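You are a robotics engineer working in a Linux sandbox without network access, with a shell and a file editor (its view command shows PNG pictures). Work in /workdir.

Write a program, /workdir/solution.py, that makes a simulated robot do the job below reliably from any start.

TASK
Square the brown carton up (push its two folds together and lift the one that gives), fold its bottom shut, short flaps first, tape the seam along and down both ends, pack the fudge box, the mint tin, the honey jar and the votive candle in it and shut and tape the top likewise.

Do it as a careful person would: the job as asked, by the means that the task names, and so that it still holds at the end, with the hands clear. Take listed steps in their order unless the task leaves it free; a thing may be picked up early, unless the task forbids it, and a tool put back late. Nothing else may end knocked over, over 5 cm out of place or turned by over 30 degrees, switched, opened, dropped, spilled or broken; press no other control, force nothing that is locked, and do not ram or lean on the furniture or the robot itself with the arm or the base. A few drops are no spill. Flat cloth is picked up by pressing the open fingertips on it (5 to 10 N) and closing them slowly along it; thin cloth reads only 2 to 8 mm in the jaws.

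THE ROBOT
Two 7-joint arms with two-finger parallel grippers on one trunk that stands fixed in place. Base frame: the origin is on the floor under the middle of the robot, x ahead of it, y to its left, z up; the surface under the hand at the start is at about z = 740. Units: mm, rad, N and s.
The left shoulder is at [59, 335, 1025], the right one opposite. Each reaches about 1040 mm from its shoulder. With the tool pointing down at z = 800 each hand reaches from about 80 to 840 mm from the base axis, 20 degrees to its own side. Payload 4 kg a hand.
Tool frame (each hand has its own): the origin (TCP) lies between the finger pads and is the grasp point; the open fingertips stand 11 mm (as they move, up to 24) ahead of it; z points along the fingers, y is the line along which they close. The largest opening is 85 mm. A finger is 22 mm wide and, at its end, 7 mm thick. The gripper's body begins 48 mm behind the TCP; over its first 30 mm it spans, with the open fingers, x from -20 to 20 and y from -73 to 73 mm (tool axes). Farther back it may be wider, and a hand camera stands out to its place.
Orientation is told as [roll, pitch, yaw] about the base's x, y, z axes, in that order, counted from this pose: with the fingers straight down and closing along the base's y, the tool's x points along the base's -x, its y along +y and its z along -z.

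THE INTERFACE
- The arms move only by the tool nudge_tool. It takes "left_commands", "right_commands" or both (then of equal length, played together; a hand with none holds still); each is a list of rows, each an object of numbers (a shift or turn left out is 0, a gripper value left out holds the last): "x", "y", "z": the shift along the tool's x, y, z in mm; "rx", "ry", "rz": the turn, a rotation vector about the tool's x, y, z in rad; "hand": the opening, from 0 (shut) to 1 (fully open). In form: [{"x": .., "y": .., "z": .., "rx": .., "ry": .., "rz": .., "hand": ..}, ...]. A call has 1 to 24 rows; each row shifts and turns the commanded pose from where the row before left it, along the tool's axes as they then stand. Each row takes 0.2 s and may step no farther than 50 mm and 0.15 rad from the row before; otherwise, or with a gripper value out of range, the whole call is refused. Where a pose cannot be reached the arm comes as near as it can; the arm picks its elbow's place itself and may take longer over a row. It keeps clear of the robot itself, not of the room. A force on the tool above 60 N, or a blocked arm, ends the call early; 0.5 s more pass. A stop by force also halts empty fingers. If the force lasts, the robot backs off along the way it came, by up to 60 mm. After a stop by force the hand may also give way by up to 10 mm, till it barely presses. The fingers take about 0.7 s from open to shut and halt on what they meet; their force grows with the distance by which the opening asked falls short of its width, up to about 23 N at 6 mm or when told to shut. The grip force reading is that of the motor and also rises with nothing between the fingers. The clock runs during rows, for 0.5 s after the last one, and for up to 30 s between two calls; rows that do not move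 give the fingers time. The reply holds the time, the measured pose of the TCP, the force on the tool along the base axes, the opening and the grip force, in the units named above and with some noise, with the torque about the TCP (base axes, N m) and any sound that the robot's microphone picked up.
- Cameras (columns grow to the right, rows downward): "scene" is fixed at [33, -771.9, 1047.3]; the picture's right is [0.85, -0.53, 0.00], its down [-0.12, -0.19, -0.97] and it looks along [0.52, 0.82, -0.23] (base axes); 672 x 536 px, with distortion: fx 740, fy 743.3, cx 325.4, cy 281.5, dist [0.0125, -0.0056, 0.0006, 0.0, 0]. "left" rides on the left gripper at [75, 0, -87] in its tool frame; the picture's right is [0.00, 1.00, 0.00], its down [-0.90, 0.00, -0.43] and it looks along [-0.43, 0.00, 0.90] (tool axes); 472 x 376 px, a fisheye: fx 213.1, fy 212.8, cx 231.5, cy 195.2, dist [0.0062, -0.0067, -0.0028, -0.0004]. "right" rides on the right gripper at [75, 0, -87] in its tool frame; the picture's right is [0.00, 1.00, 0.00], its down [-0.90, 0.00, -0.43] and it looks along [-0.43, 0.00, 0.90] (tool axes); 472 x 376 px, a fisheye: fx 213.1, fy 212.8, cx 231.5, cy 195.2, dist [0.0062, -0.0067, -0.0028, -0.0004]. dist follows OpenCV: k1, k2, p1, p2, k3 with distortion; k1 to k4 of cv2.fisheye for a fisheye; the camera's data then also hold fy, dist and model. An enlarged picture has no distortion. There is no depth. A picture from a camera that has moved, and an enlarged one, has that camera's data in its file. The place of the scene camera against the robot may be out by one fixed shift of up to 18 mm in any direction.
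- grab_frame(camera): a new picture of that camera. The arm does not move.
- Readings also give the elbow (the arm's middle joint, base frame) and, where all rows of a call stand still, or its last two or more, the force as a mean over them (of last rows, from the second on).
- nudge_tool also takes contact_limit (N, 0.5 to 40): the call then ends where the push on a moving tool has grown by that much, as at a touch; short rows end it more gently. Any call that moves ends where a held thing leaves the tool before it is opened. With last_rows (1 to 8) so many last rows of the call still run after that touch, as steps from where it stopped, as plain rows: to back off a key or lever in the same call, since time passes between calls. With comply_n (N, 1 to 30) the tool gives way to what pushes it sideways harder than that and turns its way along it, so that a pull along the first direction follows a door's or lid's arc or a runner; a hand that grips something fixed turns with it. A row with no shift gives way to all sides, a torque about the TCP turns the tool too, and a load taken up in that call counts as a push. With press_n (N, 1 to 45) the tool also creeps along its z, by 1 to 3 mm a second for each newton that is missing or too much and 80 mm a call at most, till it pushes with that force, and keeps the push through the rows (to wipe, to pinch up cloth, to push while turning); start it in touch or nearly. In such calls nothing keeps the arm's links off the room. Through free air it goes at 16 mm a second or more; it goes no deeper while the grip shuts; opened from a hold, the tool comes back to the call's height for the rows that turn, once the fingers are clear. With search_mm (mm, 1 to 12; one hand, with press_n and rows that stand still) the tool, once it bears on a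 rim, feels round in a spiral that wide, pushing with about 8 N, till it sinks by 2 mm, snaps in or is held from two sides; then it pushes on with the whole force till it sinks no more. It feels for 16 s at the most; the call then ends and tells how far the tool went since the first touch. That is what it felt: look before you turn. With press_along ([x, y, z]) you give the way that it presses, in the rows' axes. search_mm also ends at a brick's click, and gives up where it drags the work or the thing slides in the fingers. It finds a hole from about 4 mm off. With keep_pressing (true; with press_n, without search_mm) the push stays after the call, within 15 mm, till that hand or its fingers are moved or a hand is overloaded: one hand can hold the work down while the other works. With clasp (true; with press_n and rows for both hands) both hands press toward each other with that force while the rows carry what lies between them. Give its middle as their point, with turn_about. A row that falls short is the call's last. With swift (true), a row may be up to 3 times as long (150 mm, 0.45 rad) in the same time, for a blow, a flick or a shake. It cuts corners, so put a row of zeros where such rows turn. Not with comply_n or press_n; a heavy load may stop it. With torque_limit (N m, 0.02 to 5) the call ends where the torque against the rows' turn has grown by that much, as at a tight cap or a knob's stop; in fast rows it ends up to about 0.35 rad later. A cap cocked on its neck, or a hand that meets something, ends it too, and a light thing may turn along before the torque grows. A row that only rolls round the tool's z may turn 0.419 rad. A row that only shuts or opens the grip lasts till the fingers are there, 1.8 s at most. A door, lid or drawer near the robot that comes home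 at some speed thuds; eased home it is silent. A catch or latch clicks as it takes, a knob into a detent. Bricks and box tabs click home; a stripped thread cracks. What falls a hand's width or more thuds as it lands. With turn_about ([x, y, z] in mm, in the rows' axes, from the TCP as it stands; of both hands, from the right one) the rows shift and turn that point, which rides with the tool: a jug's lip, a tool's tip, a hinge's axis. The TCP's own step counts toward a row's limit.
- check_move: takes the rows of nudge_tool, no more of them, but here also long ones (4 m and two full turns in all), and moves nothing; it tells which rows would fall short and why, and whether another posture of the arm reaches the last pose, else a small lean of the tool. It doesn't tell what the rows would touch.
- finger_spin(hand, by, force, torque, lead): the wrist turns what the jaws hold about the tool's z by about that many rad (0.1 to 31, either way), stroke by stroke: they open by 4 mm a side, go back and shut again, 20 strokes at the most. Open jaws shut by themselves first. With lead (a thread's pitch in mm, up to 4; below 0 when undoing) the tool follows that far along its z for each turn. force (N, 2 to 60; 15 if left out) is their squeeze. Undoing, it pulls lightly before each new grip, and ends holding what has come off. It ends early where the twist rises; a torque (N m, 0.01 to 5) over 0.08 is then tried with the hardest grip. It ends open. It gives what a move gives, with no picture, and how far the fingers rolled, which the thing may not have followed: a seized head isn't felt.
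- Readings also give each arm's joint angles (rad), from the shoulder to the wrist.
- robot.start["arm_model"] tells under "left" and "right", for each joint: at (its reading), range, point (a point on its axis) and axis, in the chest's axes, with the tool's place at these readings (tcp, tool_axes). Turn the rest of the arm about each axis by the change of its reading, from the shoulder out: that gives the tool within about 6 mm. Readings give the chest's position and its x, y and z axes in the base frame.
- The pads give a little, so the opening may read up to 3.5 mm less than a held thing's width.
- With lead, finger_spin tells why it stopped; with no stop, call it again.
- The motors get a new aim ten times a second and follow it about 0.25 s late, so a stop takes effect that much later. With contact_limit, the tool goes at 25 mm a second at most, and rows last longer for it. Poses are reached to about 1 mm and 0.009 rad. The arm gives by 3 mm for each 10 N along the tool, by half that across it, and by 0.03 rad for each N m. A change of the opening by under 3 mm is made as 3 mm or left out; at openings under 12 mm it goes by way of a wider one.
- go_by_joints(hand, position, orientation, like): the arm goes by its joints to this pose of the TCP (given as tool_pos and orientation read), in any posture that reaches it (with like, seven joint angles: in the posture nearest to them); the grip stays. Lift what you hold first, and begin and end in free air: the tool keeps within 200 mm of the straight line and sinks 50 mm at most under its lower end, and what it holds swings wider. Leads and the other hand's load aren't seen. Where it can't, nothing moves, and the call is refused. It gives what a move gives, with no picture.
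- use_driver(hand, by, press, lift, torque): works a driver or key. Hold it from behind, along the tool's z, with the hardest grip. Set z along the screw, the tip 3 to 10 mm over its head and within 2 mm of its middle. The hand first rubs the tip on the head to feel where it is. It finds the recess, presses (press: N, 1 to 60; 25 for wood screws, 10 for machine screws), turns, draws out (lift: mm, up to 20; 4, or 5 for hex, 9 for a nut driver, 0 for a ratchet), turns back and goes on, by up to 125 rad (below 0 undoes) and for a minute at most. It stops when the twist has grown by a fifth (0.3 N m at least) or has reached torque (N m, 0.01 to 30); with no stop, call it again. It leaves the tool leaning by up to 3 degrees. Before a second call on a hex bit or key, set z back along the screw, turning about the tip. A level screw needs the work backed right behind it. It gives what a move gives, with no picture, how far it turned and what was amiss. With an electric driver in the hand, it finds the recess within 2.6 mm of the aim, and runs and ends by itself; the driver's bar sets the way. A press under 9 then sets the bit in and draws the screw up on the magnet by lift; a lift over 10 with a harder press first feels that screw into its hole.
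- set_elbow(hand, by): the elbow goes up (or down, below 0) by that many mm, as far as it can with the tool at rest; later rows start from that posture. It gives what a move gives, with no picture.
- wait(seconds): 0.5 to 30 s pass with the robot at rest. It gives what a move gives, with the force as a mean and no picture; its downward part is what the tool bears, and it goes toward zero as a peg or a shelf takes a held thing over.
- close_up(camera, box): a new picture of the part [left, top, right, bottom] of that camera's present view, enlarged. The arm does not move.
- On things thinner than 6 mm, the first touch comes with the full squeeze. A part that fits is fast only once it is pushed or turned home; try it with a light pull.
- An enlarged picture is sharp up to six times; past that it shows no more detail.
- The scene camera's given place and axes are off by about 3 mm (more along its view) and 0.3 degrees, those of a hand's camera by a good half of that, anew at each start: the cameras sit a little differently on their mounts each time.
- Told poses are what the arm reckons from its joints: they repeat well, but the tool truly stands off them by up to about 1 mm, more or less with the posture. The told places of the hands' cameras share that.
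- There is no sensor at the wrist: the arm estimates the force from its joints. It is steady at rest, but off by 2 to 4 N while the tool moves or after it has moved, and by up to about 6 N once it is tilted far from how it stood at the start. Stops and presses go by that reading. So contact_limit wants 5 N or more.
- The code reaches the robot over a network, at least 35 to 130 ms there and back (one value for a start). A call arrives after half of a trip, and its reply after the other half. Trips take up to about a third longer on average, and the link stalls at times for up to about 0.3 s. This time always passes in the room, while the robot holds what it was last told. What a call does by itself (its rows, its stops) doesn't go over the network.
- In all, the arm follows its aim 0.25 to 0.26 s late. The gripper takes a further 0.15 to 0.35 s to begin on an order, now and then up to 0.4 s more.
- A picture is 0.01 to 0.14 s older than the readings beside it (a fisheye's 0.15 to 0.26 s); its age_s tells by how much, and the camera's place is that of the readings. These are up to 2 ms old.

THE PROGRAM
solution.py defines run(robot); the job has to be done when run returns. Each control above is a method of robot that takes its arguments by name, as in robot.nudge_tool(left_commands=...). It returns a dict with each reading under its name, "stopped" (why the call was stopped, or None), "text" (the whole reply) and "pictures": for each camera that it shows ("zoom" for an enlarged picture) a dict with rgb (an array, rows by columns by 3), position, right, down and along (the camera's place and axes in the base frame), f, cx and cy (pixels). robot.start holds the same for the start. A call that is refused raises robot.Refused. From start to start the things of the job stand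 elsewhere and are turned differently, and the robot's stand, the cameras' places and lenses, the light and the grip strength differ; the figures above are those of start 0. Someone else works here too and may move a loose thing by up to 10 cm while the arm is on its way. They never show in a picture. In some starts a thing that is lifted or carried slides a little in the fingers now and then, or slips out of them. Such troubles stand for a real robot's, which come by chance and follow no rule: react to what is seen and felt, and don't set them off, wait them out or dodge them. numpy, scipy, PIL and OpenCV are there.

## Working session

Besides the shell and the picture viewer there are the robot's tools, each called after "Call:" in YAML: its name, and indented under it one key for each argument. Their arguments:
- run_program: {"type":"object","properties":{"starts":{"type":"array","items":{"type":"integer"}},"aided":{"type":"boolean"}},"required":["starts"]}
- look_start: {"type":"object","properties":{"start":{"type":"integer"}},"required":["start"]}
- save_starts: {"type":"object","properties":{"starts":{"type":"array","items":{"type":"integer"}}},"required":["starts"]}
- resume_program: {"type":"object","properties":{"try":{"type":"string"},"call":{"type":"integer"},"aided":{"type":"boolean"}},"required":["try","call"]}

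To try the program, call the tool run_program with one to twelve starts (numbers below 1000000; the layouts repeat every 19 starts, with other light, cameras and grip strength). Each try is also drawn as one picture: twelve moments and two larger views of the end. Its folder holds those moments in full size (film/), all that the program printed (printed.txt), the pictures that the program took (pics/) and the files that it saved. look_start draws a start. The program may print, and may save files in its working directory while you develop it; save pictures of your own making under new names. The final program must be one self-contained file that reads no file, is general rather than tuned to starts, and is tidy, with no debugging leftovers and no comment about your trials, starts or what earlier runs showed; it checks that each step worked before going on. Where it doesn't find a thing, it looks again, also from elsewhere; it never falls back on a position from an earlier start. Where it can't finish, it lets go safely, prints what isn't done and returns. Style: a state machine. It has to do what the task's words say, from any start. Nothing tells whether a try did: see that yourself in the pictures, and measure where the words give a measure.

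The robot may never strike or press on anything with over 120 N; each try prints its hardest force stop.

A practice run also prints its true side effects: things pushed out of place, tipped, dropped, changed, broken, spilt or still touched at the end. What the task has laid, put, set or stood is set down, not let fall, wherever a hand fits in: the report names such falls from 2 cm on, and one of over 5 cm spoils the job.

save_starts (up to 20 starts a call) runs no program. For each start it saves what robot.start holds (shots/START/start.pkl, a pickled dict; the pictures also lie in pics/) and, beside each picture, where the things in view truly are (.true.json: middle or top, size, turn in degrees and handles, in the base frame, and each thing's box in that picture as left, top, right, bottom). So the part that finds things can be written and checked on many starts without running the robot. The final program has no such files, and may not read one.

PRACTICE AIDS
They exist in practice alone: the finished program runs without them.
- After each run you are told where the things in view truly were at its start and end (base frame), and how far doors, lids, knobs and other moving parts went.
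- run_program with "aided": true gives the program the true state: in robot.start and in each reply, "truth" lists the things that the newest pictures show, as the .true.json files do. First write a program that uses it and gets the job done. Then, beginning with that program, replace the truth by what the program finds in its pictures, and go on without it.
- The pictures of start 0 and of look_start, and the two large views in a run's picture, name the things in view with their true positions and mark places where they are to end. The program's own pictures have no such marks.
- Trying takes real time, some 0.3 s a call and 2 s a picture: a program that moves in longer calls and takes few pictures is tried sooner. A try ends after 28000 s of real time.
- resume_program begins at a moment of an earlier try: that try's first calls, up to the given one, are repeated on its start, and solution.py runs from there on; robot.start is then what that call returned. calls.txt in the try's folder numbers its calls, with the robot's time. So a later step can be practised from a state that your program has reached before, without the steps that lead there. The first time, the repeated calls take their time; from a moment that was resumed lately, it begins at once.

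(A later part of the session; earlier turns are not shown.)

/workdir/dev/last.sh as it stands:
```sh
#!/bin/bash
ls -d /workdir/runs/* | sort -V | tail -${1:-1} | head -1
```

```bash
              (105, 15, 4, -75, 20, 20, 32), (120, 30, 4, -75, 20, 18, 32), (130, 40, 4, -75, 20, 15, 32),
              (135, 45, 7, -75, 20, 15, 32)], 13)
        hands.wait(3)
        roll([(120, 30, 3, -75, 20, 18, 32), (105, 15, 2, -75, 20, 20, 32), (90, 2, 0, -75, 20, 22, 30),
              (75, 0, -3, -75, 20, 22, 25)], 18)
        lifter, backer = HANDS[::self.side]
        along = self.carton.t * self.side
        hands.go(**{lifter: [hands.shifted(lifter, along * v + Z * z) for v, z in ((10, 0), (25, 30), (50, 250))],
                    backer: [hands.shifted(backer, -along * v + Z * z) for v, z in ((10, 0), (20, 30), (40, 130))]})
        self.carton = Place(*self.carton.at(0, 7 * self.side, 0)[:2], self.carton.yaw)
        return "stand_up"

    def squeeze(self, pair_at):
        """Close the clasp on the carton's end walls and check that it bears."""
        self.hands.true_up()
        self.hands.both([pair_at(4), pair_at(-6)], step=9)
        if min(SIDE[hand] * self.hands.force(hand) @ self.carton.t for hand in HANDS) < 4:
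            raise Setback("the hands do not feel the carton between them")

    def carry(self, level, slant):
        """Lift the carton between both hands, at that level, and set it down at its station."""
        hands, start = self.hands, self.carton

        def pair_at(gap, share=0.0, lift=0.0):
            place = start.towards(self.station, share)
            return clasp(place.at(0, 0, level + lift), place.t, gap, place.n, slant)
        hands.both([pair_at(45, 0, 130), pair_at(25)])
        self.squeeze(pair_at)
        hands.both([pair_at(-6, share, 65) for share in (0, 0.5, 1)] + [pair_at(-6, 1, 10)], step=20, spin=0.06)
        hands.both([pair_at(-6, 1, -2), pair_at(8, 1, -1)], step=6)
        self.carton = self.station
        hands.both([pair_at(25, 1), pair_at(45, 1, 130)])

    def off_station(self, distance, angle):
        return self.carton.distance(self.station) > distance or abs(self.carton.yaw - self.station.yaw) > angle

    def stand_up(self):
        """Stand the squared carton at its station with its bottom flaps up."""
        hands = self.hands
        height, = self.locate(TUBE, "survey")
        if height < 2 * HALF_WIDTH - 15:
            raise Setback("the carton has not stayed square", "survey")
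        self.tick("square the carton up")
        if self.off_station(25, 5):
            self.carry(TUBE.level - 28, 55)
            self.locate(TUBE)
        start = self.carton

        def pair_at(gap, angle=0.0, lift=0.0):
            place = start.towards(self.station, angle / 90)
            rotation = turn(place.t, angle)
            centre = place.at(0, 0, TABLE + HALF_WIDTH * cos(angle) + HALF_TUBE * sin(angle) + lift)
            return clasp(centre + rotation @ (38 * Z - 32 * place.n), place.t, gap,
                         rotation @ (place.n * cos(50) + Z * sin(50)), 12)
        hands.both([pair_at(50, 0, 120), pair_at(30)])
        self.squeeze(pair_at)
        hands.both([pair_at(-6, angle, 22) for angle in np.linspace(0, 90, 13)], step=25)
        hands.both([pair_at(-6, 90, -1), pair_at(5, 90)], step=8)
        self.carton = self.station
        hands.both([pair_at(35, 90), pair_at(60, 90, 130)], step=30)
        return "fold_short"

    def turn_over(self):
        """Turn the carton over between both hands, so that its open top is up."""
        hands, start = self.hands, self.carton

        def pair_at(gap, z, angle=0.0, slant=22.0):
            place, pair = start.towards(self.station, angle / 180), []
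            for position, axes, opening in clasp(place.at(0, 0, TABLE + z), place.t, gap, place.n, slant):
                pair.append((position, frame(axes[:, 2], turn(place.t, angle) @ place.n), opening))
            return pair
        hands.both([pair_at(70, 220), pair_at(30, 92)])
        self.squeeze(lambda gap: pair_at(gap, 92))
        hands.both([pair_at(-6, 140), pair_at(-6, 185, 0, 0)], step=15, spin=0.08)
        hands.both([pair_at(-6, 185, angle, 0) for angle in (45, 90, 135, 180)])
        hands.both([pair_at(-6, 130, 180), pair_at(-6, 100, 180)], step=15, spin=0.08)
        hands.both([pair_at(-6, 86, 180)], step=5)
        self.carton, self.end = self.station, "top"
        hands.both([pair_at(8, 88, 180), pair_at(35, 95, 180)], step=12)
        hands.both([pair_at(70, 260, 180)])
        self.locate(open_form("top"))
        self.tick("turn the carton over")
        return "pack"

    # ------------------------------------------------------------ folding

    def flap_finger(self, hinge, inward, axes, angle, radius, clear):
        """The waypoint with a shut finger's edge on the outside of a flap that stands at the angle."""
        point = (hinge + radius * (Z * cos(angle) + inward * sin(angle))
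                 + (BOARD + clear) * (Z * sin(angle) - inward * cos(angle)))
        return tip_at(point + axes[:, 0] * 10 * np.clip((80 - angle) / 12, -1, 1), axes)

    def fold_short(self):
        """Bend both short flaps far inwards, so that they spring back no higher than level."""
        hands = self.hands
        self.locate(open_form(self.end))
        carton = self.carton

        def pair_at(angle, clear=0.0, lift=0.0):
            return [raised(self.flap_finger(
                carton.at(0, side * (HALF_LENGTH - BOARD), TOP[self.end] - 2 * BOARD), -side * carton.t,
                frame(-Z - side * carton.t * 0.2 * min(1, angle / 60), side * carton.t), angle, 52, clear), lift)
                for side in (1, -1)]
        hands.both([pair_at(0, 40, 70)])
        hands.true_up()
        hands.both([pair_at(0, 10)])
        hands.both([pair_at(angle) for angle in np.linspace(0, 156, 14)], step=14)
        hands.wait(8)
        hands.both([pair_at(angle) for angle in (140, 120, 105, 90, 70)] + [pair_at(70, 0, 130)])
        return "fold_long"

    def fold_long(self):
        """Fold both long flaps down over the short ones; they spring back to a roof."""
        hands = self.hands
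        self.locate(roof_form(self.end, 0.0))
        carton = self.carton

        def pair_at(angle, clear=0.0, lift=0.0):
            return [raised(self.flap_finger(
                carton.at(side * (HALF_WIDTH - BOARD), side * 16, TOP[self.end] - BOARD), -side * carton.n,
                frame(turn(carton.t, side * 10 * min(1, angle / 45)) @ turn(carton.n, -side * 30) @ -Z, side * carton.n),
                angle, 56, clear), lift + BOARD * sin(angle)) for side in (1, -1)]
        hands.both([pair_at(0, 25, 70)])
        hands.true_up()
        hands.both([pair_at(0, 10)])
        hands.both([pair_at(angle) for angle in np.linspace(0, 97, 10)], step=12)
        hands.wait(4)
        hands.both([pair_at(angle) for angle in (80, 65, 50, 35)] + [pair_at(35, 20, 90)])
        if min(self.locate(roof_form(self.end, 50.0))) < 35:
            raise Setback("a long flap has not stayed folded")
        self.tick(f"fold the {self.end} shut")
        return "tape"

    # ------------------------------------------------------------ taping

    def gun_grasp(self, swing=0.0, lift=0.0):
        """The pose that holds the gun's handle, lifted about the roller by the angle of swing."""
        grip = self.gun.world(GUN_GRIP) + Z * (GUN_LEVEL + lift)
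        return grip + 220 * (self.gun.n * (1 - cos(swing)) + Z * sin(swing)), frame(-Z, -self.gun.n)

    def gun_carried(self):
        return vec(480, self.carton.y - 330, TABLE + 400), frame(-Z, X)

    def take_gun(self):
        hands = self.hands
        for lift in (160, 160, 260, 160, 160):
            hands.go([self.parked("left")], [(*self.gun_grasp(0, 300), 55), (*self.gun_grasp(0, lift), 55)])
            place = find_gun(hands.look("right"), self.gun, 220)
            if place:
                before, self.gun = self.gun, place
                if lift == 160 and place.distance(before) < 20 and abs(wrap(place.yaw - before.yaw)) < 8:
                    break
        else:
            raise Setback("the tape gun is not found")
        hands.true_up()
        hands.go(right=[self.gun_grasp(0, 45)])
        if not hands.go(right=[self.gun_grasp()], touch=10):
            raise Setback("the fingers met something beside the gun's handle")
        hands.grip("right", 0)
        if not 15 < hands.opening("right") < 28:
            raise Setback("the fingers did not shut on the gun's handle")
        hands.load["right"] = "tape gun"
        hands.go(right=[self.gun_grasp(0, 150)], step=15)
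        hands.go(right=[self.gun_grasp(0, 360), self.gun_carried()], spin=0.12)

    def return_gun(self):
        hands = self.hands
        hands.go(right=[self.gun_carried(), self.gun_grasp(42, 210), self.gun_grasp(42, 28)], spin=0.12)
        hands.go(right=[self.gun_grasp(swing) for swing in (40, 30, 20, 10, 0)], step=15)
        hands.load["right"] = None
        hands.grip("right", 55)
        hands.go(right=[self.gun_grasp(0, 300)])

    def roller_at(self, along, height, pitch):
        """The right hand's waypoint with the gun's roller there, from the middle of the seam."""
        carton, hang = self.carton, gun_axes(self.gun_hang[3])
        axes = turn(carton.n, pitch) @ np.column_stack([-Z, -carton.t, -carton.n]) @ hang.T
        return carton.at(0, along, TOP[self.end] + height) - axes @ (self.gun_hang[:3] + hang @ GUN_ROLLER), axes

    def measure_gun(self):
        """See with the left camera how the gun hangs in the right hand."""
        hands, carton = self.hands, self.carton
        self.gun_hang = vec(*GUN_HANG)
        pose = self.roller_at(-250, TABLE + 130 - TOP[self.end], 0)
        middle = carton.at(0, -200, TABLE + 250)
        for rise in (30, 45):
            back = carton.t * cos(rise) + Z * sin(rise)
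            hands.go([(middle + back * 200 - carton.n * CAMERA_OUT, frame(-back, carton.n), FULL_OPENING)],
                     [raised(pose, 60), pose], spin=0.12)
            result = fit(hands.look("left"), held_gun_shape(*hands.pose("right")), GUN_HANG, (15, 1, 15, 8),
                         (25, 18, 12, 8, 5, 4, 3))
            if result.support > 0.5:
                self.gun_hang = result.values
                hands.true_up()
                return
        raise Setback("the gun is not seen in the hand")

    def holding_flaps(self, along, height, opening):
        """The left hand's waypoint with a finger on either side of the seam."""
        carton = self.carton
        return tip_at(carton.at(0, along, TOP[self.end] + height),
                      frame(-Z * cos(20) - carton.t * sin(20), -carton.t), opening)

    def bracing(self, height):
        """The left hand's waypoint on the far flap, out of the way of the gun."""
        carton, things, poses = self.carton, Obstacles(self.surroundings()), []
        for azimuth in (45, 40, 35, 30, 25):
            axes = frame(-(carton.t * cos(azimuth) + carton.n * sin(azimuth)) * cos(33) - Z * sin(33), Z)
            poses.append(tip_at(carton.at(55, 55, TOP[self.end] - 13) + axes[:, 0] * 10, axes))
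        best = min(poses, key=lambda pose: lack(things.room(*pose), 10)
                   + lack(WRIST_REACH, self.hands.arms["left"].stretch(*pose)))
        return raised(best, height + 13)

    def lay_tape(self):
        """Roll the tape up the right end, along the seam and down the left end, and cut it."""
        hands, edge = self.hands, HALF_LENGTH

        def roll(rows, **options):
            hands.go(right=[self.roller_at(*row) for row in rows], **options)
        hands.go([self.holding_flaps(30, 150, 75), self.holding_flaps(0, 85, 75)],
                 [self.roller_at(-200, 40, 30), self.roller_at(-160, -40, 56)], spin=0.12)
        hands.true_up()
        hands.go([self.holding_flaps(0, height, opening) for height, opening in (
            (50, 75), (42, 62), (42, 62), (28, 62), (28, 44), (28, 44), (28, 44), (12, 44),
            (12, 26), (12, 26), (12, 26), (-10, 26))], step=8)
        roll([(-134, -40, 56)], step=20)
        roll([(-120, -40, 56)], step=5)
        roll([(-120, -4, 56)], step=8)
        roll([(-edge - 7 * cos(a), 7 * sin(a), pitch) for a, pitch in ((30, 50), (60, 42), (90, 30))]
             + [(-90, 6, 25), (-60, 6, 20)], step=12, spin=0.1)
        hands.go([self.holding_flaps(0, 25, 40), self.holding_flaps(50, 60, 40), self.bracing(60), self.bracing(10)])
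        hands.go([self.bracing(-13)], step=6)
        roll([(0, 6, 15), (50, 7, 10), (80, 8, 5), (105, 9, -10)], step=14)
        roll([(113, 10, -25)] + [(edge + 12 * sin(a), 12 * cos(a), pitch)
                                 for a, pitch in ((30, -35), (60, -42), (90, -48))], step=15, spin=0.1)
        roll([(116, -8, -50), (112, -14, -50), (110, -24, -50)], step=6)
        roll([(110, -50, -50)], step=6)
        roll([(120, -50, -46), (126, -50, -36), (134, -50, -26)], step=10, spin=0.08)
        roll([(170, -30, -26), (170, 60, -10), (-100, 120, 10)])
        hands.go([self.bracing(60)])

    def tape(self):
        """Tape the seam with the gun and lay the gun back where it was."""
        self.take_gun()
        self.measure_gun()
        self.lay_tape()
        self.return_gun()
        return "check_tape"

    def check_tape(self):
        self.locate(roof_form(self.end, 90.0))
        self.tick(f"tape the {self.end}")
        return "turn_over" if self.end == "bottom" else "finish"

    # ------------------------------------------------------------ packing

    def grip_height(self, good):
        """How high over a good's foot the TCP holds it."""
        return max(good.height - 28, 4) + (4 if good.length else 0) + finger_length(good.width)

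    def pick_pose(self, good, yaw):
        return self.goods[good.name].at(0, 0, TABLE + self.grip_height(good)), frame(-Z, heading(yaw))

    def place_pose(self, good):
        """The pose that has the good on the carton's floor."""
        carton, (across, along) = self.carton, good.slot
        camera = -np.sign(along) * carton.t
        axes = turn(carton.t, -good.tilt) @ frame(-Z * cos(good.lean) - camera * sin(good.lean), camera)
        slant = max(abs(good.tilt), good.lean)
        height = self.grip_height(good) * cos(slant) + good.width / 2 * sin(slant)
        return carton.at(across, along, TABLE + 1.5 * BOARD + height), axes

    def choose_grasp(self, good):
        """The hand and the yaw with the most room about the good, within that arm's reach."""
        things = Obstacles(self.surroundings(good) + open_shape("top")(*self.carton.values))
        place, options = self.goods[good.name], []
        for hand in HANDS:
            arm = self.hands.arms[hand]
            for yaw in (place.yaw, place.yaw + 180) if good.length else range(0, 360, 15):
                pose = self.pick_pose(good, yaw)
                room = min(things.room(*raised(pose, z), good.width + 22) for z in (0, 40, 80, 120))
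                far = max(arm.stretch(*raised(p, z)) for p in (pose, self.place_pose(good)) for z in (0, 200))
                ease = unit((pose[0] - arm.shoulder)[:2]) @ heading(yaw)[:2]
                options.append((min(room, 15) - 2 * lack(WRIST_REACH - 25, far) + 4 * ease + SIDE[hand], hand, yaw))
        return max(options)[1:]

    def pick(self, good):
        """Take the good from the table; gives the hand that holds it."""
        hands, hand = self.hands, None
        for lift in (100, 100, 220, 100, 100):
            last, (hand, yaw) = hand, self.choose_grasp(good)
            pose = (*self.pick_pose(good, yaw), FULL_OPENING)
            if hand != last:
                other = HANDS[hand == "left"]
                hands.go(**{other: [hands.shifted(other, Z * lack(hands.aim[other][0][2], TABLE + 250)), self.aside(other)]})
            hands.go(**{hand: [hands.shifted(hand, Z * lack(hands.aim[hand][0][2], TABLE + 230)),
                               raised(pose, 220), raised(pose, lift)]})
            before = self.goods[good.name]
            place = find_good(hands.look(hand), good, before, 170)
            if place:
                self.goods[good.name] = place
                if good.length:
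                    yaw += wrap(place.yaw - yaw, 180)
                if lift == 100 and place.distance(before) < 15 and abs(wrap(place.yaw - before.yaw, 180)) < 15:
                    break
        else:
            raise Setback(f"the {good.name} is not found")
        hands.true_up()
        pose = self.pick_pose(good, yaw)
        hands.go(**{hand: [(*raised(pose, 45), good.width + 22)]})
        if not hands.go(**{hand: [pose]}, touch=10):
            raise Setback(f"the fingers met something at the {good.name}")
        hands.grip(hand, 0)
        if abs(hands.opening(hand) - good.width) > 5:
            raise Setback(f"the fingers did not shut on the {good.name}")
        hands.load[hand] = good.name
        hands.go(**{hand: [raised(pose, 40), raised(pose, 225)]}, step=35)
        return hand

    def aside(self, hand):
        """Where a hand waits while the other one packs."""
        return vec(330, SIDE[hand] * 560, SAFE_LEVEL), frame(-Z, X), FULL_OPENING

    def pack(self):
        """Put the next good into the carton."""
        hands = self.hands
        good = next((good for good in GOODS if "pack the " + good.name not in self.done), None)
        if not good:
            return "fold_short"
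        hand = self.pick(good)
        hands.go(**{hand: [raised(self.place_pose(good), 235)]}, step=40)
        result = find_carton(hands.look(hand), open_form("top"), self.carton, 150)
        if not result:
            raise Setback("the open carton is not seen")
        self.carton = Place(*result.values[:2], wrap(result.values[2], 180))
        hands.true_up()
        pose = self.place_pose(good)
        hands.go(**{hand: [raised(pose, 190)]})
        if not hands.go(**{hand: [raised(pose, 1)]}, touch=9) and hands.aim[hand][0][2] > pose[0][2] + 12:
            raise Setback(f"the {good.name} met something on its way into the carton")
        hands.load[hand] = None
        hands.grip(hand, good.width + 8)
        hands.go(**{hand: [raised(pose, 50), raised(pose, 235)]}, step=30)
        del self.goods[good.name]
        hands.look(hand)
        self.tick("pack the " + good.name)
        return "pack"

    def finish(self):
        self.hands.both([[self.parked(hand) for hand in HANDS]])
        return None


def run(robot):
    Job(robot).run()
EOF
cat > dev/dbg.py <<'EOF'

# ======== development harness (not part of the solution)
import pickle, base64, traceback
np.set_printoptions(precision=1, suppress=True, linewidth=200)
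_F=[]
def log(*a):
    if not _F: _F.append(open('log.txt','w'))
    print(*a,file=_F[0],flush=True)
class _Spy:
    def __init__(s,r): s.r=r; s.start=r.start; s.Refused=r.Refused; s.n=CALL; s.last=r.start; s.job=None
    def __getattr__(s,name):
        def f(**kw):
            s.n+=1; r=getattr(s.r,name)(**kw); s.last=r
            if name!='grab_frame': s.line(name,r,kw)
            else: s.seen(r,kw['camera'])
            return r
        return f
    def things(s,r):
        t=r.get('truth') or []; t=t['things'] if isinstance(t,dict) else t
        return {x['name'].replace('brown carton ','').replace(' flap',''):x for x in t}
    def carton(s,T):
        c=T.get('brown carton')
        if not c: return ''
        out=''
        if 'left wall' in T and 'right wall' in T:
            m=(np.array(T['left wall']['centre'])+T['right wall']['centre'])/2; out='C(%.0f %.0f %.0f)'%tuple(m)
        out+=' y%d t%d '%(c['yaw']+90,c['tilt'])
        e=s.job.end[0]
        return out+' '.join('%s=%d'%(''.join(w[0] for w in n.split()),x['now']) for n,x in sorted(T.items()) if 'now' in x and (n=='right wall' or n.split()[1][0]==e and abs(x['now'])>=1))
    def line(s,name,r,kw):
        fr=[f for f in traceback.extract_stack() if f.name in vars(Job) and f.name not in('run','step')]
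        H=s.job.hands; out=''
        for h in HANDS:
            if h+'_commands' in kw:
                out+=' %s F[%.0f %.0f %.0f] e[%.0f %.0f %.0f] g%.0f q[%s]'%(h[0].upper(),*(np.array(r[h+'_ft_force'])-H.zero[h]),*(np.array(r[h+'_tool_pos'])-H.aim[h][0]),r[h+'_width'],' '.join('%.1f'%v for v in r[h+'_joint angles']))
        txt=[l for l in r['text'].split('\n') if not l.startswith(('time_s','left_','right_','chest','left joints','right joints','stops so far'))]
        if out or txt: log(' #%d t%.0f %s:%d'%(s.n,r['time_s'],fr[-1].name if fr else '',fr[-1].lineno if fr else 0),out,s.carton(s.things(r)) if TRUTH else '',*['\n    TXT '+t[:300] for t in txt])
    def seen(s,r,cam): s.T=s.things(r); log(' #%d pic %s'%(s.n,cam),s.carton(s.T))
_fit=fit
def fit(views,shape,values,*a,**k):
    r=_fit(views,shape,values,*a,**k); nm=shape.__qualname__.split('.')[0]
    log('   fit',nm,r.values,'s%.2f'%r.support,'d',r.doubt)
    if DRAW:
        for v in views:
            im=(v.picture['rgb']*(0.6+0.4*v.layers['seen'][...,None])).astype(np.uint8); im=cv2.resize(im,None,fx=1.5,fy=1.5); ps=shape(*r.values)
            for (pts,_),(i,j,sh,n) in zip(ps,silhouette(v,ps)):
                for u,w in v.project(pts[i]*(1-sh)+pts[j]*sh): cv2.circle(im,(int((u+.5)*1.5),int((w+.5)*1.5)),0,(255,0,255),1)
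            _N[0]+=1; cv2.imwrite('fit_%03d_%s.jpg'%(_N[0],nm),im[...,::-1])
    return r
_N=[0]
_look=Hands.look
def _lk(self,*hs):
    V=_look(self,*hs)
    for h,v in zip(hs,V): pickle.dump((dict(v.picture),self.table[h],*self.pose(h),self.opening(h),{x:self.pose(x) for x in HANDS},getattr(self.robot,'T',None)),open('v_%03d_%s.pkl'%(self.robot.n,h),'wb'))
    return V
Hands.look=_lk
def run(robot):
    spy=_Spy(robot); job=spy.job=Job(spy)
    first=[None]
    if BLOB:
        d=pickle.loads(base64.b64decode(BLOB)); first[0]=d.pop('_state'); h=d.pop('_hands')
        dec=lambda v:Place(*v[1]) if isinstance(v,tuple) and v and isinstance(v[0],str) and v[0]=='P' else {k:dec(x) for k,x in v.items()} if isinstance(v,dict) else v
        job.__dict__.update(dec(d)); job.hands.table=h['table']; job.hands.load=h['load']
    step=job.step
    def st(state):
        if first[0]: state,first[0]=first[0],None
        enc=lambda v:('P',v.values) if isinstance(v,Place) else {k:enc(x) for k,x in v.items()} if isinstance(v,dict) else v
        d=enc({k:v for k,v in job.__dict__.items() if k not in('robot','hands','step')}); d['_state']=state; d['_hands']=dict(table=job.hands.table,load=job.hands.load)
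        pickle.dump(d,open('ck_%03d_%s.pkl'%(spy.n,state),'wb'))
        log('STATE',state,job.end,'call',spy.n,'carton',np.array(job.carton.values),'station',job.station and np.array(job.station.values))
        if STOP==state+':'+job.end: return None
        try: return step(state)
        except Exception as e: log('SETBACK',repr(e)); raise
    job.step=st
    job.run()
EOF
cat > dev/b.py <<'EOF'
import sys,base64,glob
# b.py [stop=state:end] [from=run:call] [final]
o=dict(a.split('=') if '=' in a else (a,1) for a in sys.argv[1:])
src=''.join(open(f).read() for f in sorted(glob.glob('/workdir/src/*.py')))
if 'final' not in o:
    blob,call=None,0
    if 'from' in o:
        r,c=o['from'].split(':'); call=int(c); f=glob.glob('/workdir/runs/%03d_*/ck_%03d_*.pkl'%(int(r),call))[-1]; print('resume',f.split('/')[-2:],call)
        blob=base64.b64encode(open(f,'rb').read()).decode()
    src+='\nBLOB=%r\nCALL=%d\nSTOP=%r\nDRAW=True\nTRUTH=True\n'%(blob,call,o.get('stop'))+open('/workdir/dev/dbg.py').read()
    if 'x' in o: src+=open('/workdir/dev/'+o['x']).read()
open('/workdir/solution.py','w').write(src); compile(src,'solution.py','exec')
EOF
python3 dev/b.py stop=tape:bottom; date
```

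```text
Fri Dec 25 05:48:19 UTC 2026
```

Call:
run_program:
  starts: [0]
  aided: true

```text
start 0: the program ran to its end; ended at 103 s after 43 calls; force stops 0; side effects: none; picture: runs/046_start0/film.png
truly, at the start (base frame, mm): brown carton middle [431.0, -118.0, 742.0], turned -86.0 degrees; fudge box middle [534.0, 71.0, 755.0], turned -25.0 degrees; brown carton inside top [386.0, -121.0, 818.0], turned -86.0 degrees; mint tin middle [408.0, 101.0, 752.0], turned 139.0 degrees; honey jar middle [459.0, 184.0, 761.0], turned -97.0 degrees; votive candle middle [539.0, 175.0, 759.0], turned -90.0 degrees; brown carton back top flap middle [530.0, -261.0, 751.0], turned to 0.0 degrees (shut 90.0, open 0.0); brown carton back wall middle [442.0, -268.0, 751.0], turned to 178.0 degrees (shut 90.0, open 0.0); brown carton right top flap middle [529.0, -296.0, 744.0], turned to -0.0 degrees (shut 90.0, open 0.0); brown carton right wall middle [444.0, -303.0, 744.0], turned to 2.0 degrees (shut 90.0, open 0.0); brown carton front top flap middle [519.0, -112.0, 742.0], turned to 0.0 degrees (shut 90.0, open 0.0); brown carton left top flap middle [513.0, -77.0, 748.0], turned to 0.0 degrees (shut 90.0, open 0.0); brown carton left wall middle [428.0, -83.0, 748.0], turned to 2.0 degrees (shut 90.0, open 0.0); brown carton back bottom flap middle [353.0, -274.0, 751.0], turned to 0.0 degrees (shut 90.0, open 0.0); brown carton right bottom flap middle [360.0, -309.0, 744.0], turned to -0.0 degrees (shut 90.0, open 0.0); brown carton front bottom flap middle [342.0, -125.0, 742.0], turned to 0.0 degrees (shut 90.0, open 0.0)
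truly, at the end (base frame, mm): brown carton middle [365.0, -200.0, 866.0], turned -85.0 degrees; fudge box middle [534.0, 71.0, 755.0], turned -25.0 degrees; brown carton inside top [441.0, -194.0, 911.0], turned -85.0 degrees; mint tin middle [408.0, 101.0, 752.0], turned 139.0 degrees; honey jar middle [459.0, 184.0, 761.0], turned -97.0 degrees; votive candle middle [539.0, 175.0, 759.0], turned -90.0 degrees; brown carton front bottom flap middle [395.0, -198.0, 941.0], turned to 51.4 degrees (shut 90.0, open 0.0); brown carton back bottom flap middle [489.0, -196.0, 941.0], turned to 50.4 degrees (shut 90.0, open 0.0); brown carton left bottom flap middle [434.0, -124.0, 913.0], turned to 90.4 degrees (shut 90.0, open 0.0); brown carton right bottom flap middle [450.0, -270.0, 912.0], turned to 92.5 degrees (shut 90.0, open 0.0); brown carton left wall middle [432.0, -86.0, 866.0], turned to 87.5 degrees (shut 90.0, open 0.0); brown carton right wall middle [451.0, -308.0, 866.0], turned to 87.5 degrees (shut 90.0, open 0.0); brown carton back wall middle [518.0, -194.0, 866.0], turned to 92.5 degrees (shut 90.0, open 0.0); brown carton front top flap middle [366.0, -200.0, 778.0], turned to 1.0 degrees (shut 90.0, open 0.0); brown carton left top flap middle [432.0, -85.0, 782.0], turned to -0.0 degrees (shut 90.0, open 0.0); brown carton right top flap middle [451.0, -308.0, 782.0], turned to -0.0 degrees (shut 90.0, open 0.0)
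truly, parts that move: brown carton back top flap turns from 90 (shut) to 0 (open) degrees: 0 at the start, 0 to 0.8 on the way, 0.7 at the end; brown carton back wall turns from 90 (shut) to 0 (open) degrees: 178 at the start, 45 to 178 on the way, 92.5 at the end; brown carton right top flap turns from 90 (shut) to 0 (open) degrees: -0 at the start, -0 to -0 on the way, -0 at the end; brown carton right wall turns from 90 (shut) to 0 (open) degrees: 2 at the start, 2 to 135 on the way, 87.5 at the end; brown carton front top flap turns from 90 (shut) to 0 (open) degrees: 0 at the start, 0 to 1.3 on the way, 1 at the end; brown carton left top flap turns from 90 (shut) to 0 (open) degrees: 0 at the start, 0 to 0 on the way, -0 at the end; brown carton left wall turns from 90 (shut) to 0 (open) degrees: 2 at the start, 2 to 135 on the way, 87.5 at the end; brown carton back bottom flap turns from 90 (shut) to 0 (open) degrees: 0 at the start, 0 to 89 on the way, 50.4 at the end
Not done: tape the bottom, turn the carton over, pack the fudge box, pack the mint tin, pack the honey jar, pack the votive candle, fold the top shut, tape the top
```

```bash
cd /workdir; cat $(dev/last.sh)/log.txt | cut -c1-250; cat $(dev/last.sh)/printed.txt
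```

```text
STATE survey bottom call 0 carton [ 450. -150.    0.] station None
   fit flat_shape [ 436.1 -195.1    4.6] s0.71 d [0.2 0.2 0.1]
 #1 t5 survey:807  L F[2 1 -1] e[0 0 0] g85 q[0.3 0.1 -0.2 1.5 0.0 1.5 -0.4] R F[2 -1 0] e[-0 -0 0] g85 q[-0.2 0.1 -0.5 1.6 0.0 1.5 -0.3] C(436 -193 746) y4 t0 rw=2
 #3 pic left 
 #4 pic right 
   fit flat_shape [ 438.7 -193.7    4.1] s0.81 d [0.2 0.2 0.1]
   fit gun_shape [ 529.4 -514.    35.4] s0.76 d [0.3 0.3 0.2]
   fit good_shape [536.4  70.3 -24.7] s0.92 d [0.4 0.4 0.6]
   fit good_shape [414.8 102.9   4.5] s0.55 d [ 0.7  0.7 12.2]
   fit good_shape [460.7 183.8  -0.1] s1.00 d [ 0.6  0.6 12.1]
   fit good_shape [540.9 174.2   5.3] s0.96 d [ 0.6  0.4 11.2]
STATE square_up bottom call 4 carton [ 438.7 -193.7    4.1] station [ 440. -200.    0.]
 #5 t13 square_up:870  L F[1 1 -0] e[0 -0 -0] g0 q[0.7 0.6 0.0 1.7 -0.1 0.8 -2.3] R F[-0 2 1] e[-0 0 -0] g0 q[-0.3 0.5 -0.1 1.9 0.1 0.7 -1.4] 
 #7 pic left C(436 -193 746) y4 t0 rw=2
 #8 pic right C(436 -193 746) y4 t0 rw=2
   fit flat_shape [ 434.5 -191.3    3.2] s0.70 d [0.5 0.2 0.2]
 #9 t16 square_up:878  L F[-0 -0 -0] e[-0 -0 -0] g0 q[0.7 0.7 0.0 1.8 -0.1 0.6 -2.2] R F[0 -4 1] e[0 -1 -1] g0 q[-0.2 0.6 -0.1 2.0 0.1 0.5 -1.5] C(436 -193 746) y4 t0 rw=2
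 #10 t19 square_up:879  L F[-2 21 -1] e[0 15 -4] g0 q[0.7 0.7 0.1 1.7 -0.1 0.6 -2.2] R F[3 -24 -0] e[1 -12 1] g0 q[-0.2 0.7 -0.1 2.1 0.1 0.4 -1.5] C(437 -190 752) y4 t3 rw=5
 #11 t21 square_up:885  L F[-1 10 1] e[0 7 -0] g0 q[0.7 0.6 0.0 1.7 -0.1 0.8 -2.3] R F[3 -11 -2] e[1 -6 -0] g0 q[-0.2 0.7 -0.1 2.0 0.1 0.4 -1.5] C(438 -198 782) y4 t19 rw=21
 #12 t23 square_up:886  L F[-1 5 -1] e[-1 3 -2] g0 q[0.8 0.8 0.0 1.7 -0.1 0.6 -2.3] R F[2 -5 -1] e[1 -3 1] g0 q[-0.0 0.4 -0.0 2.0 0.2 0.7 -1.7] C(436 -199 798) y4 t0 rw=46
 #13 t29 square_up:887  L F[-1 13 -3] e[1 5 -0] g0 q[0.3 0.6 -0.5 1.8 -0.3 0.5 -2.1] R F[1 -12 0] e[-0 -6 -1] g0 q[0.3 0.4 -0.0 1.9 0.3 0.9 -2.1] C(435 -188 896) y4 t45 rw=135
 #15 t36 square_up:891  L F[-0 -2 3] e[0 -2 2] g0 q[0.3 0.8 -0.4 1.9 -0.3 0.2 -1.9] R F[-0 -1 0] e[-0 0 -1] g0 q[0.4 0.4 0.0 1.9 0.4 0.9 -2.1] C(436 -178 819) y4 t0 rw=87
 #16 t37 square_up:895  L F[-1 1 -2] e[-1 0 1] g0 q[0.1 0.3 -0.5 1.8 -0.3 0.9 -2.0] R F[0 -2 -1] e[-0 0 0] g0 q[0.3 0.2 0.1 1.7 0.4 1.3 -1.9] C(436 -178 819) y4 t0 rw=87
STATE stand_up bottom call 16 carton [ 434.1 -184.3    3.2] station [ 440. -200.    0.]
 #17 t40 locate:788  L F[-1 -0 -0] e[0 -0 0] g85 q[-0.1 0.2 -0.7 1.6 0.1 1.4 -0.5] R F[2 -1 -2] e[-1 0 -0] g85 q[0.2 0.1 -0.2 1.8 0.0 1.2 -0.5] C(436 -178 819) y4 t0 rw=87
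 #19 pic right C(436 -178 819) y4 t0 rw=87
   fit tube_shape [ 432.7 -183.1    3.8  154.6] s0.93 d [0.4 0.2 0.1 0.4]
 #20 t46 stand_up:942  L F[1 4 -2] e[0 0 -0] g0 q[-0.7 2.1 -1.4 2.4 -0.4 -0.4 1.8] R F[-0 -3 4] e[0 -0 -0] g0 q[-1.1 1.2 -0.4 1.7 -0.6 1.4 2.0] C(436 -178 819) y4 t0 rw=87
 #21 t48 squeeze:903  L F[-1 9 0] e[1 4 1] g0 q[-0.6 2.1 -1.4 2.3 -0.2 -0.5 1.6] R F[2 -10 -2] e[1 -5 0] g0 q[-1.1 1.2 -0.5 1.8 -0.7 1.3 2.0] C(436 -182 819) y4 t0 rw=88
 #22 t51 stand_up:944  L F[-1 8 1] e[1 4 -1] g0 q[-0.3 1.2 -0.9 1.7 -1.0 0.7 0.3] R F[1 -8 -3] e[1 -5 -1] g0 q[-0.7 1.1 -0.1 1.4 -0.8 1.8 0.3] C(440 -200 882) y1 t89 rw=87
 #23 t53 stand_up:945  L F[0 -1 0] e[0 0 0] g0 q[-0.3 1.3 -0.8 1.7 -1.0 0.7 0.3] R F[1 2 -2] e[0 -0 0] g0 q[-0.7 1.1 -0.1 1.4 -0.8 1.8 0.3] C(438 -200 866) y1 t90 rw=87
 #24 t55 stand_up:947  L F[0 -1 -1] e[0 -0 0] g0 q[-0.5 0.9 -0.9 1.8 -1.0 0.9 0.0] R F[2 1 -3] e[-0 -0 -0] g0 q[-0.9 1.0 -0.4 1.3 -0.7 1.9 0.0] C(438 -200 866) y1 t90 rw=87
STATE fold_short bottom call 24 carton [ 440. -200.    0.] station [ 440. -200.    0.]
 #25 t58 locate:788  L F[-1 -4 2] e[0 1 -0] g85 q[-0.1 0.2 -0.7 1.6 0.1 1.4 -0.6] R F[2 3 -3] e[0 0 1] g85 q[-0.2 0.1 -0.6 1.6 0.0 1.5 -0.5] C(438 -200 866) y1 t90 rw=87
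 #27 pic right C(438 -200 866) y1 t90 rw=87
   fit open_shape [ 440.1 -199.6    0.8   -1.4] s0.92 d [0.3 0.4 0.3 0.6]
 #28 t62 fold_short:991  L F[1 1 0] e[-0 0 1] g0 q[0.6 0.6 -0.4 1.1 0.2 1.5 -2.5] R F[-0 0 0] e[-0 0 0] g0 q[-0.3 0.2 -0.3 1.6 0.1 1.4 -1.5] C(438 -200 866) y1 t90 rw=87
 #29 t62 fold_short:993  L F[-0 0 1] e[-0 -1 0] g0 q[0.6 0.6 -0.3 1.2 0.2 1.4 -2.5] R F[1 1 2] e[-1 1 -0] g0 q[-0.3 0.3 -0.3 1.8 0.1 1.1 -1.7] C(438 -200 866) y1 t90 rw=87
 #30 t66 fold_short:994  L F[0 -4 -1] e[-1 -2 0] g0 q[0.6 0.7 -0.4 1.4 0.2 0.9 -2.5] R F[1 3 1] e[-1 0 0] g0 q[-0.3 0.4 -0.4 2.0 -0.1 0.8 -1.5] C(438 -199 866) y1 t90 lb=149 rb=153 rw=86
 #32 t77 fold_short:996  L F[1 0 -1] e[-0 -0 0] g0 q[0.6 0.6 -0.4 0.9 0.1 1.5 -2.5] R F[-0 0 1] e[-1 0 0] g0 q[-0.3 0.2 -0.4 1.6 -0.1 1.4 -1.6] C(439 -199 866) y0 t90 lb=95 rb=96 rw=87
STATE fold_long bottom call 32 carton [ 440.1 -199.6    0.8] station [ 440. -200.    0.]
 #33 t80 locate:788  L F[1 -0 -0] e[0 -0 0] g85 q[-0.1 0.2 -0.7 1.6 0.1 1.4 -0.6] R F[2 -1 -0] e[-1 -0 0] g85 q[-0.2 0.1 -0.7 1.8 0.1 1.3 -0.5] C(439 -199 866) y0 t90 lb=95 rb=96 rw=87
 #35 pic right C(439 -199 866) y0 t90 lb=95 rb=96 rw=87
   fit roof_shape [ 440.4 -199.6   -0.6   -2.3   -2.3] s0.96 d [0.7 0.2 0.1 0.9 0.7]
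 #36 t86 fold_long:1010  L F[0 1 0] e[-0 -0 -0] g0 q[0.4 0.9 -0.7 0.8 0.2 1.3 -0.8] R F[-3 -2 -0] e[-0 -1 -1] g0 q[-0.5 -0.0 -0.3 2.0 -0.5 1.4 -2.8] C(439 -199 866) y0 t90 lb=95 rb=96 rw=87
 #37 t87 fold_long:1012  L F[-0 0 -0] e[-1 -0 0] g0 q[0.3 0.9 -0.7 1.0 0.2 1.0 -0.8] R F[2 1 0] e[-0 -0 0] g0 q[-0.5 0.1 -0.3 2.1 -0.6 1.1 -2.7] C(439 -199 866) y0 t90 lb=95 rb=96 rw=87
 #38 t90 fold_long:1013  L F[3 -0 4] e[2 0 4] g0 q[0.3 0.9 -0.8 1.3 0.1 0.9 -0.8] R F[-1 1 6] e[-0 1 2] g0 q[-0.5 0.3 -0.4 2.1 -0.6 0.8 -2.6] C(442 -197 866) y5 t90 bb=88 fb=90 lb=95 rb=94 rw=87
 #40 t97 fold_long:1015  L F[-2 -1 -2] e[-1 0 -0] g0 q[0.4 0.9 -0.8 0.7 0.1 1.4 -0.8] R F[2 2 -2] e[-0 0 0] g0 q[-0.6 -0.1 -0.3 1.9 -0.6 1.3 -2.8] C(442 -197 866) y5 t90 bb=50 fb=51 lb=90 rb=92 rw=87
 #41 t102 locate:788  L F[-1 -1 -2] e[1 0 -0] g85 q[-0.2 0.2 -0.8 1.6 0.1 1.4 -0.6] R F[-1 3 2] e[0 0 0] g85 q[-0.2 0.1 -0.7 1.8 0.1 1.3 -0.5] C(442 -197 866) y5 t90 bb=50 fb=51 lb=90 rb=92 rw=87
 #43 pic right C(442 -197 866) y5 t90 bb=50 fb=51 lb=90 rb=92 rw=87
   fit roof_shape [ 443.7 -197.4    4.8   50.3   50.5] s0.83 d [0.2 0.4 0.1 0.6 0.6]
STATE tape bottom call 43 carton [ 443.7 -197.4    4.8] station [ 440. -200.    0.]
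Not done: tape the bottom, turn the carton over, pack the fudge box, pack the mint tin, pack the honey jar, pack the votive candle, fold the top shut, tape the top
```

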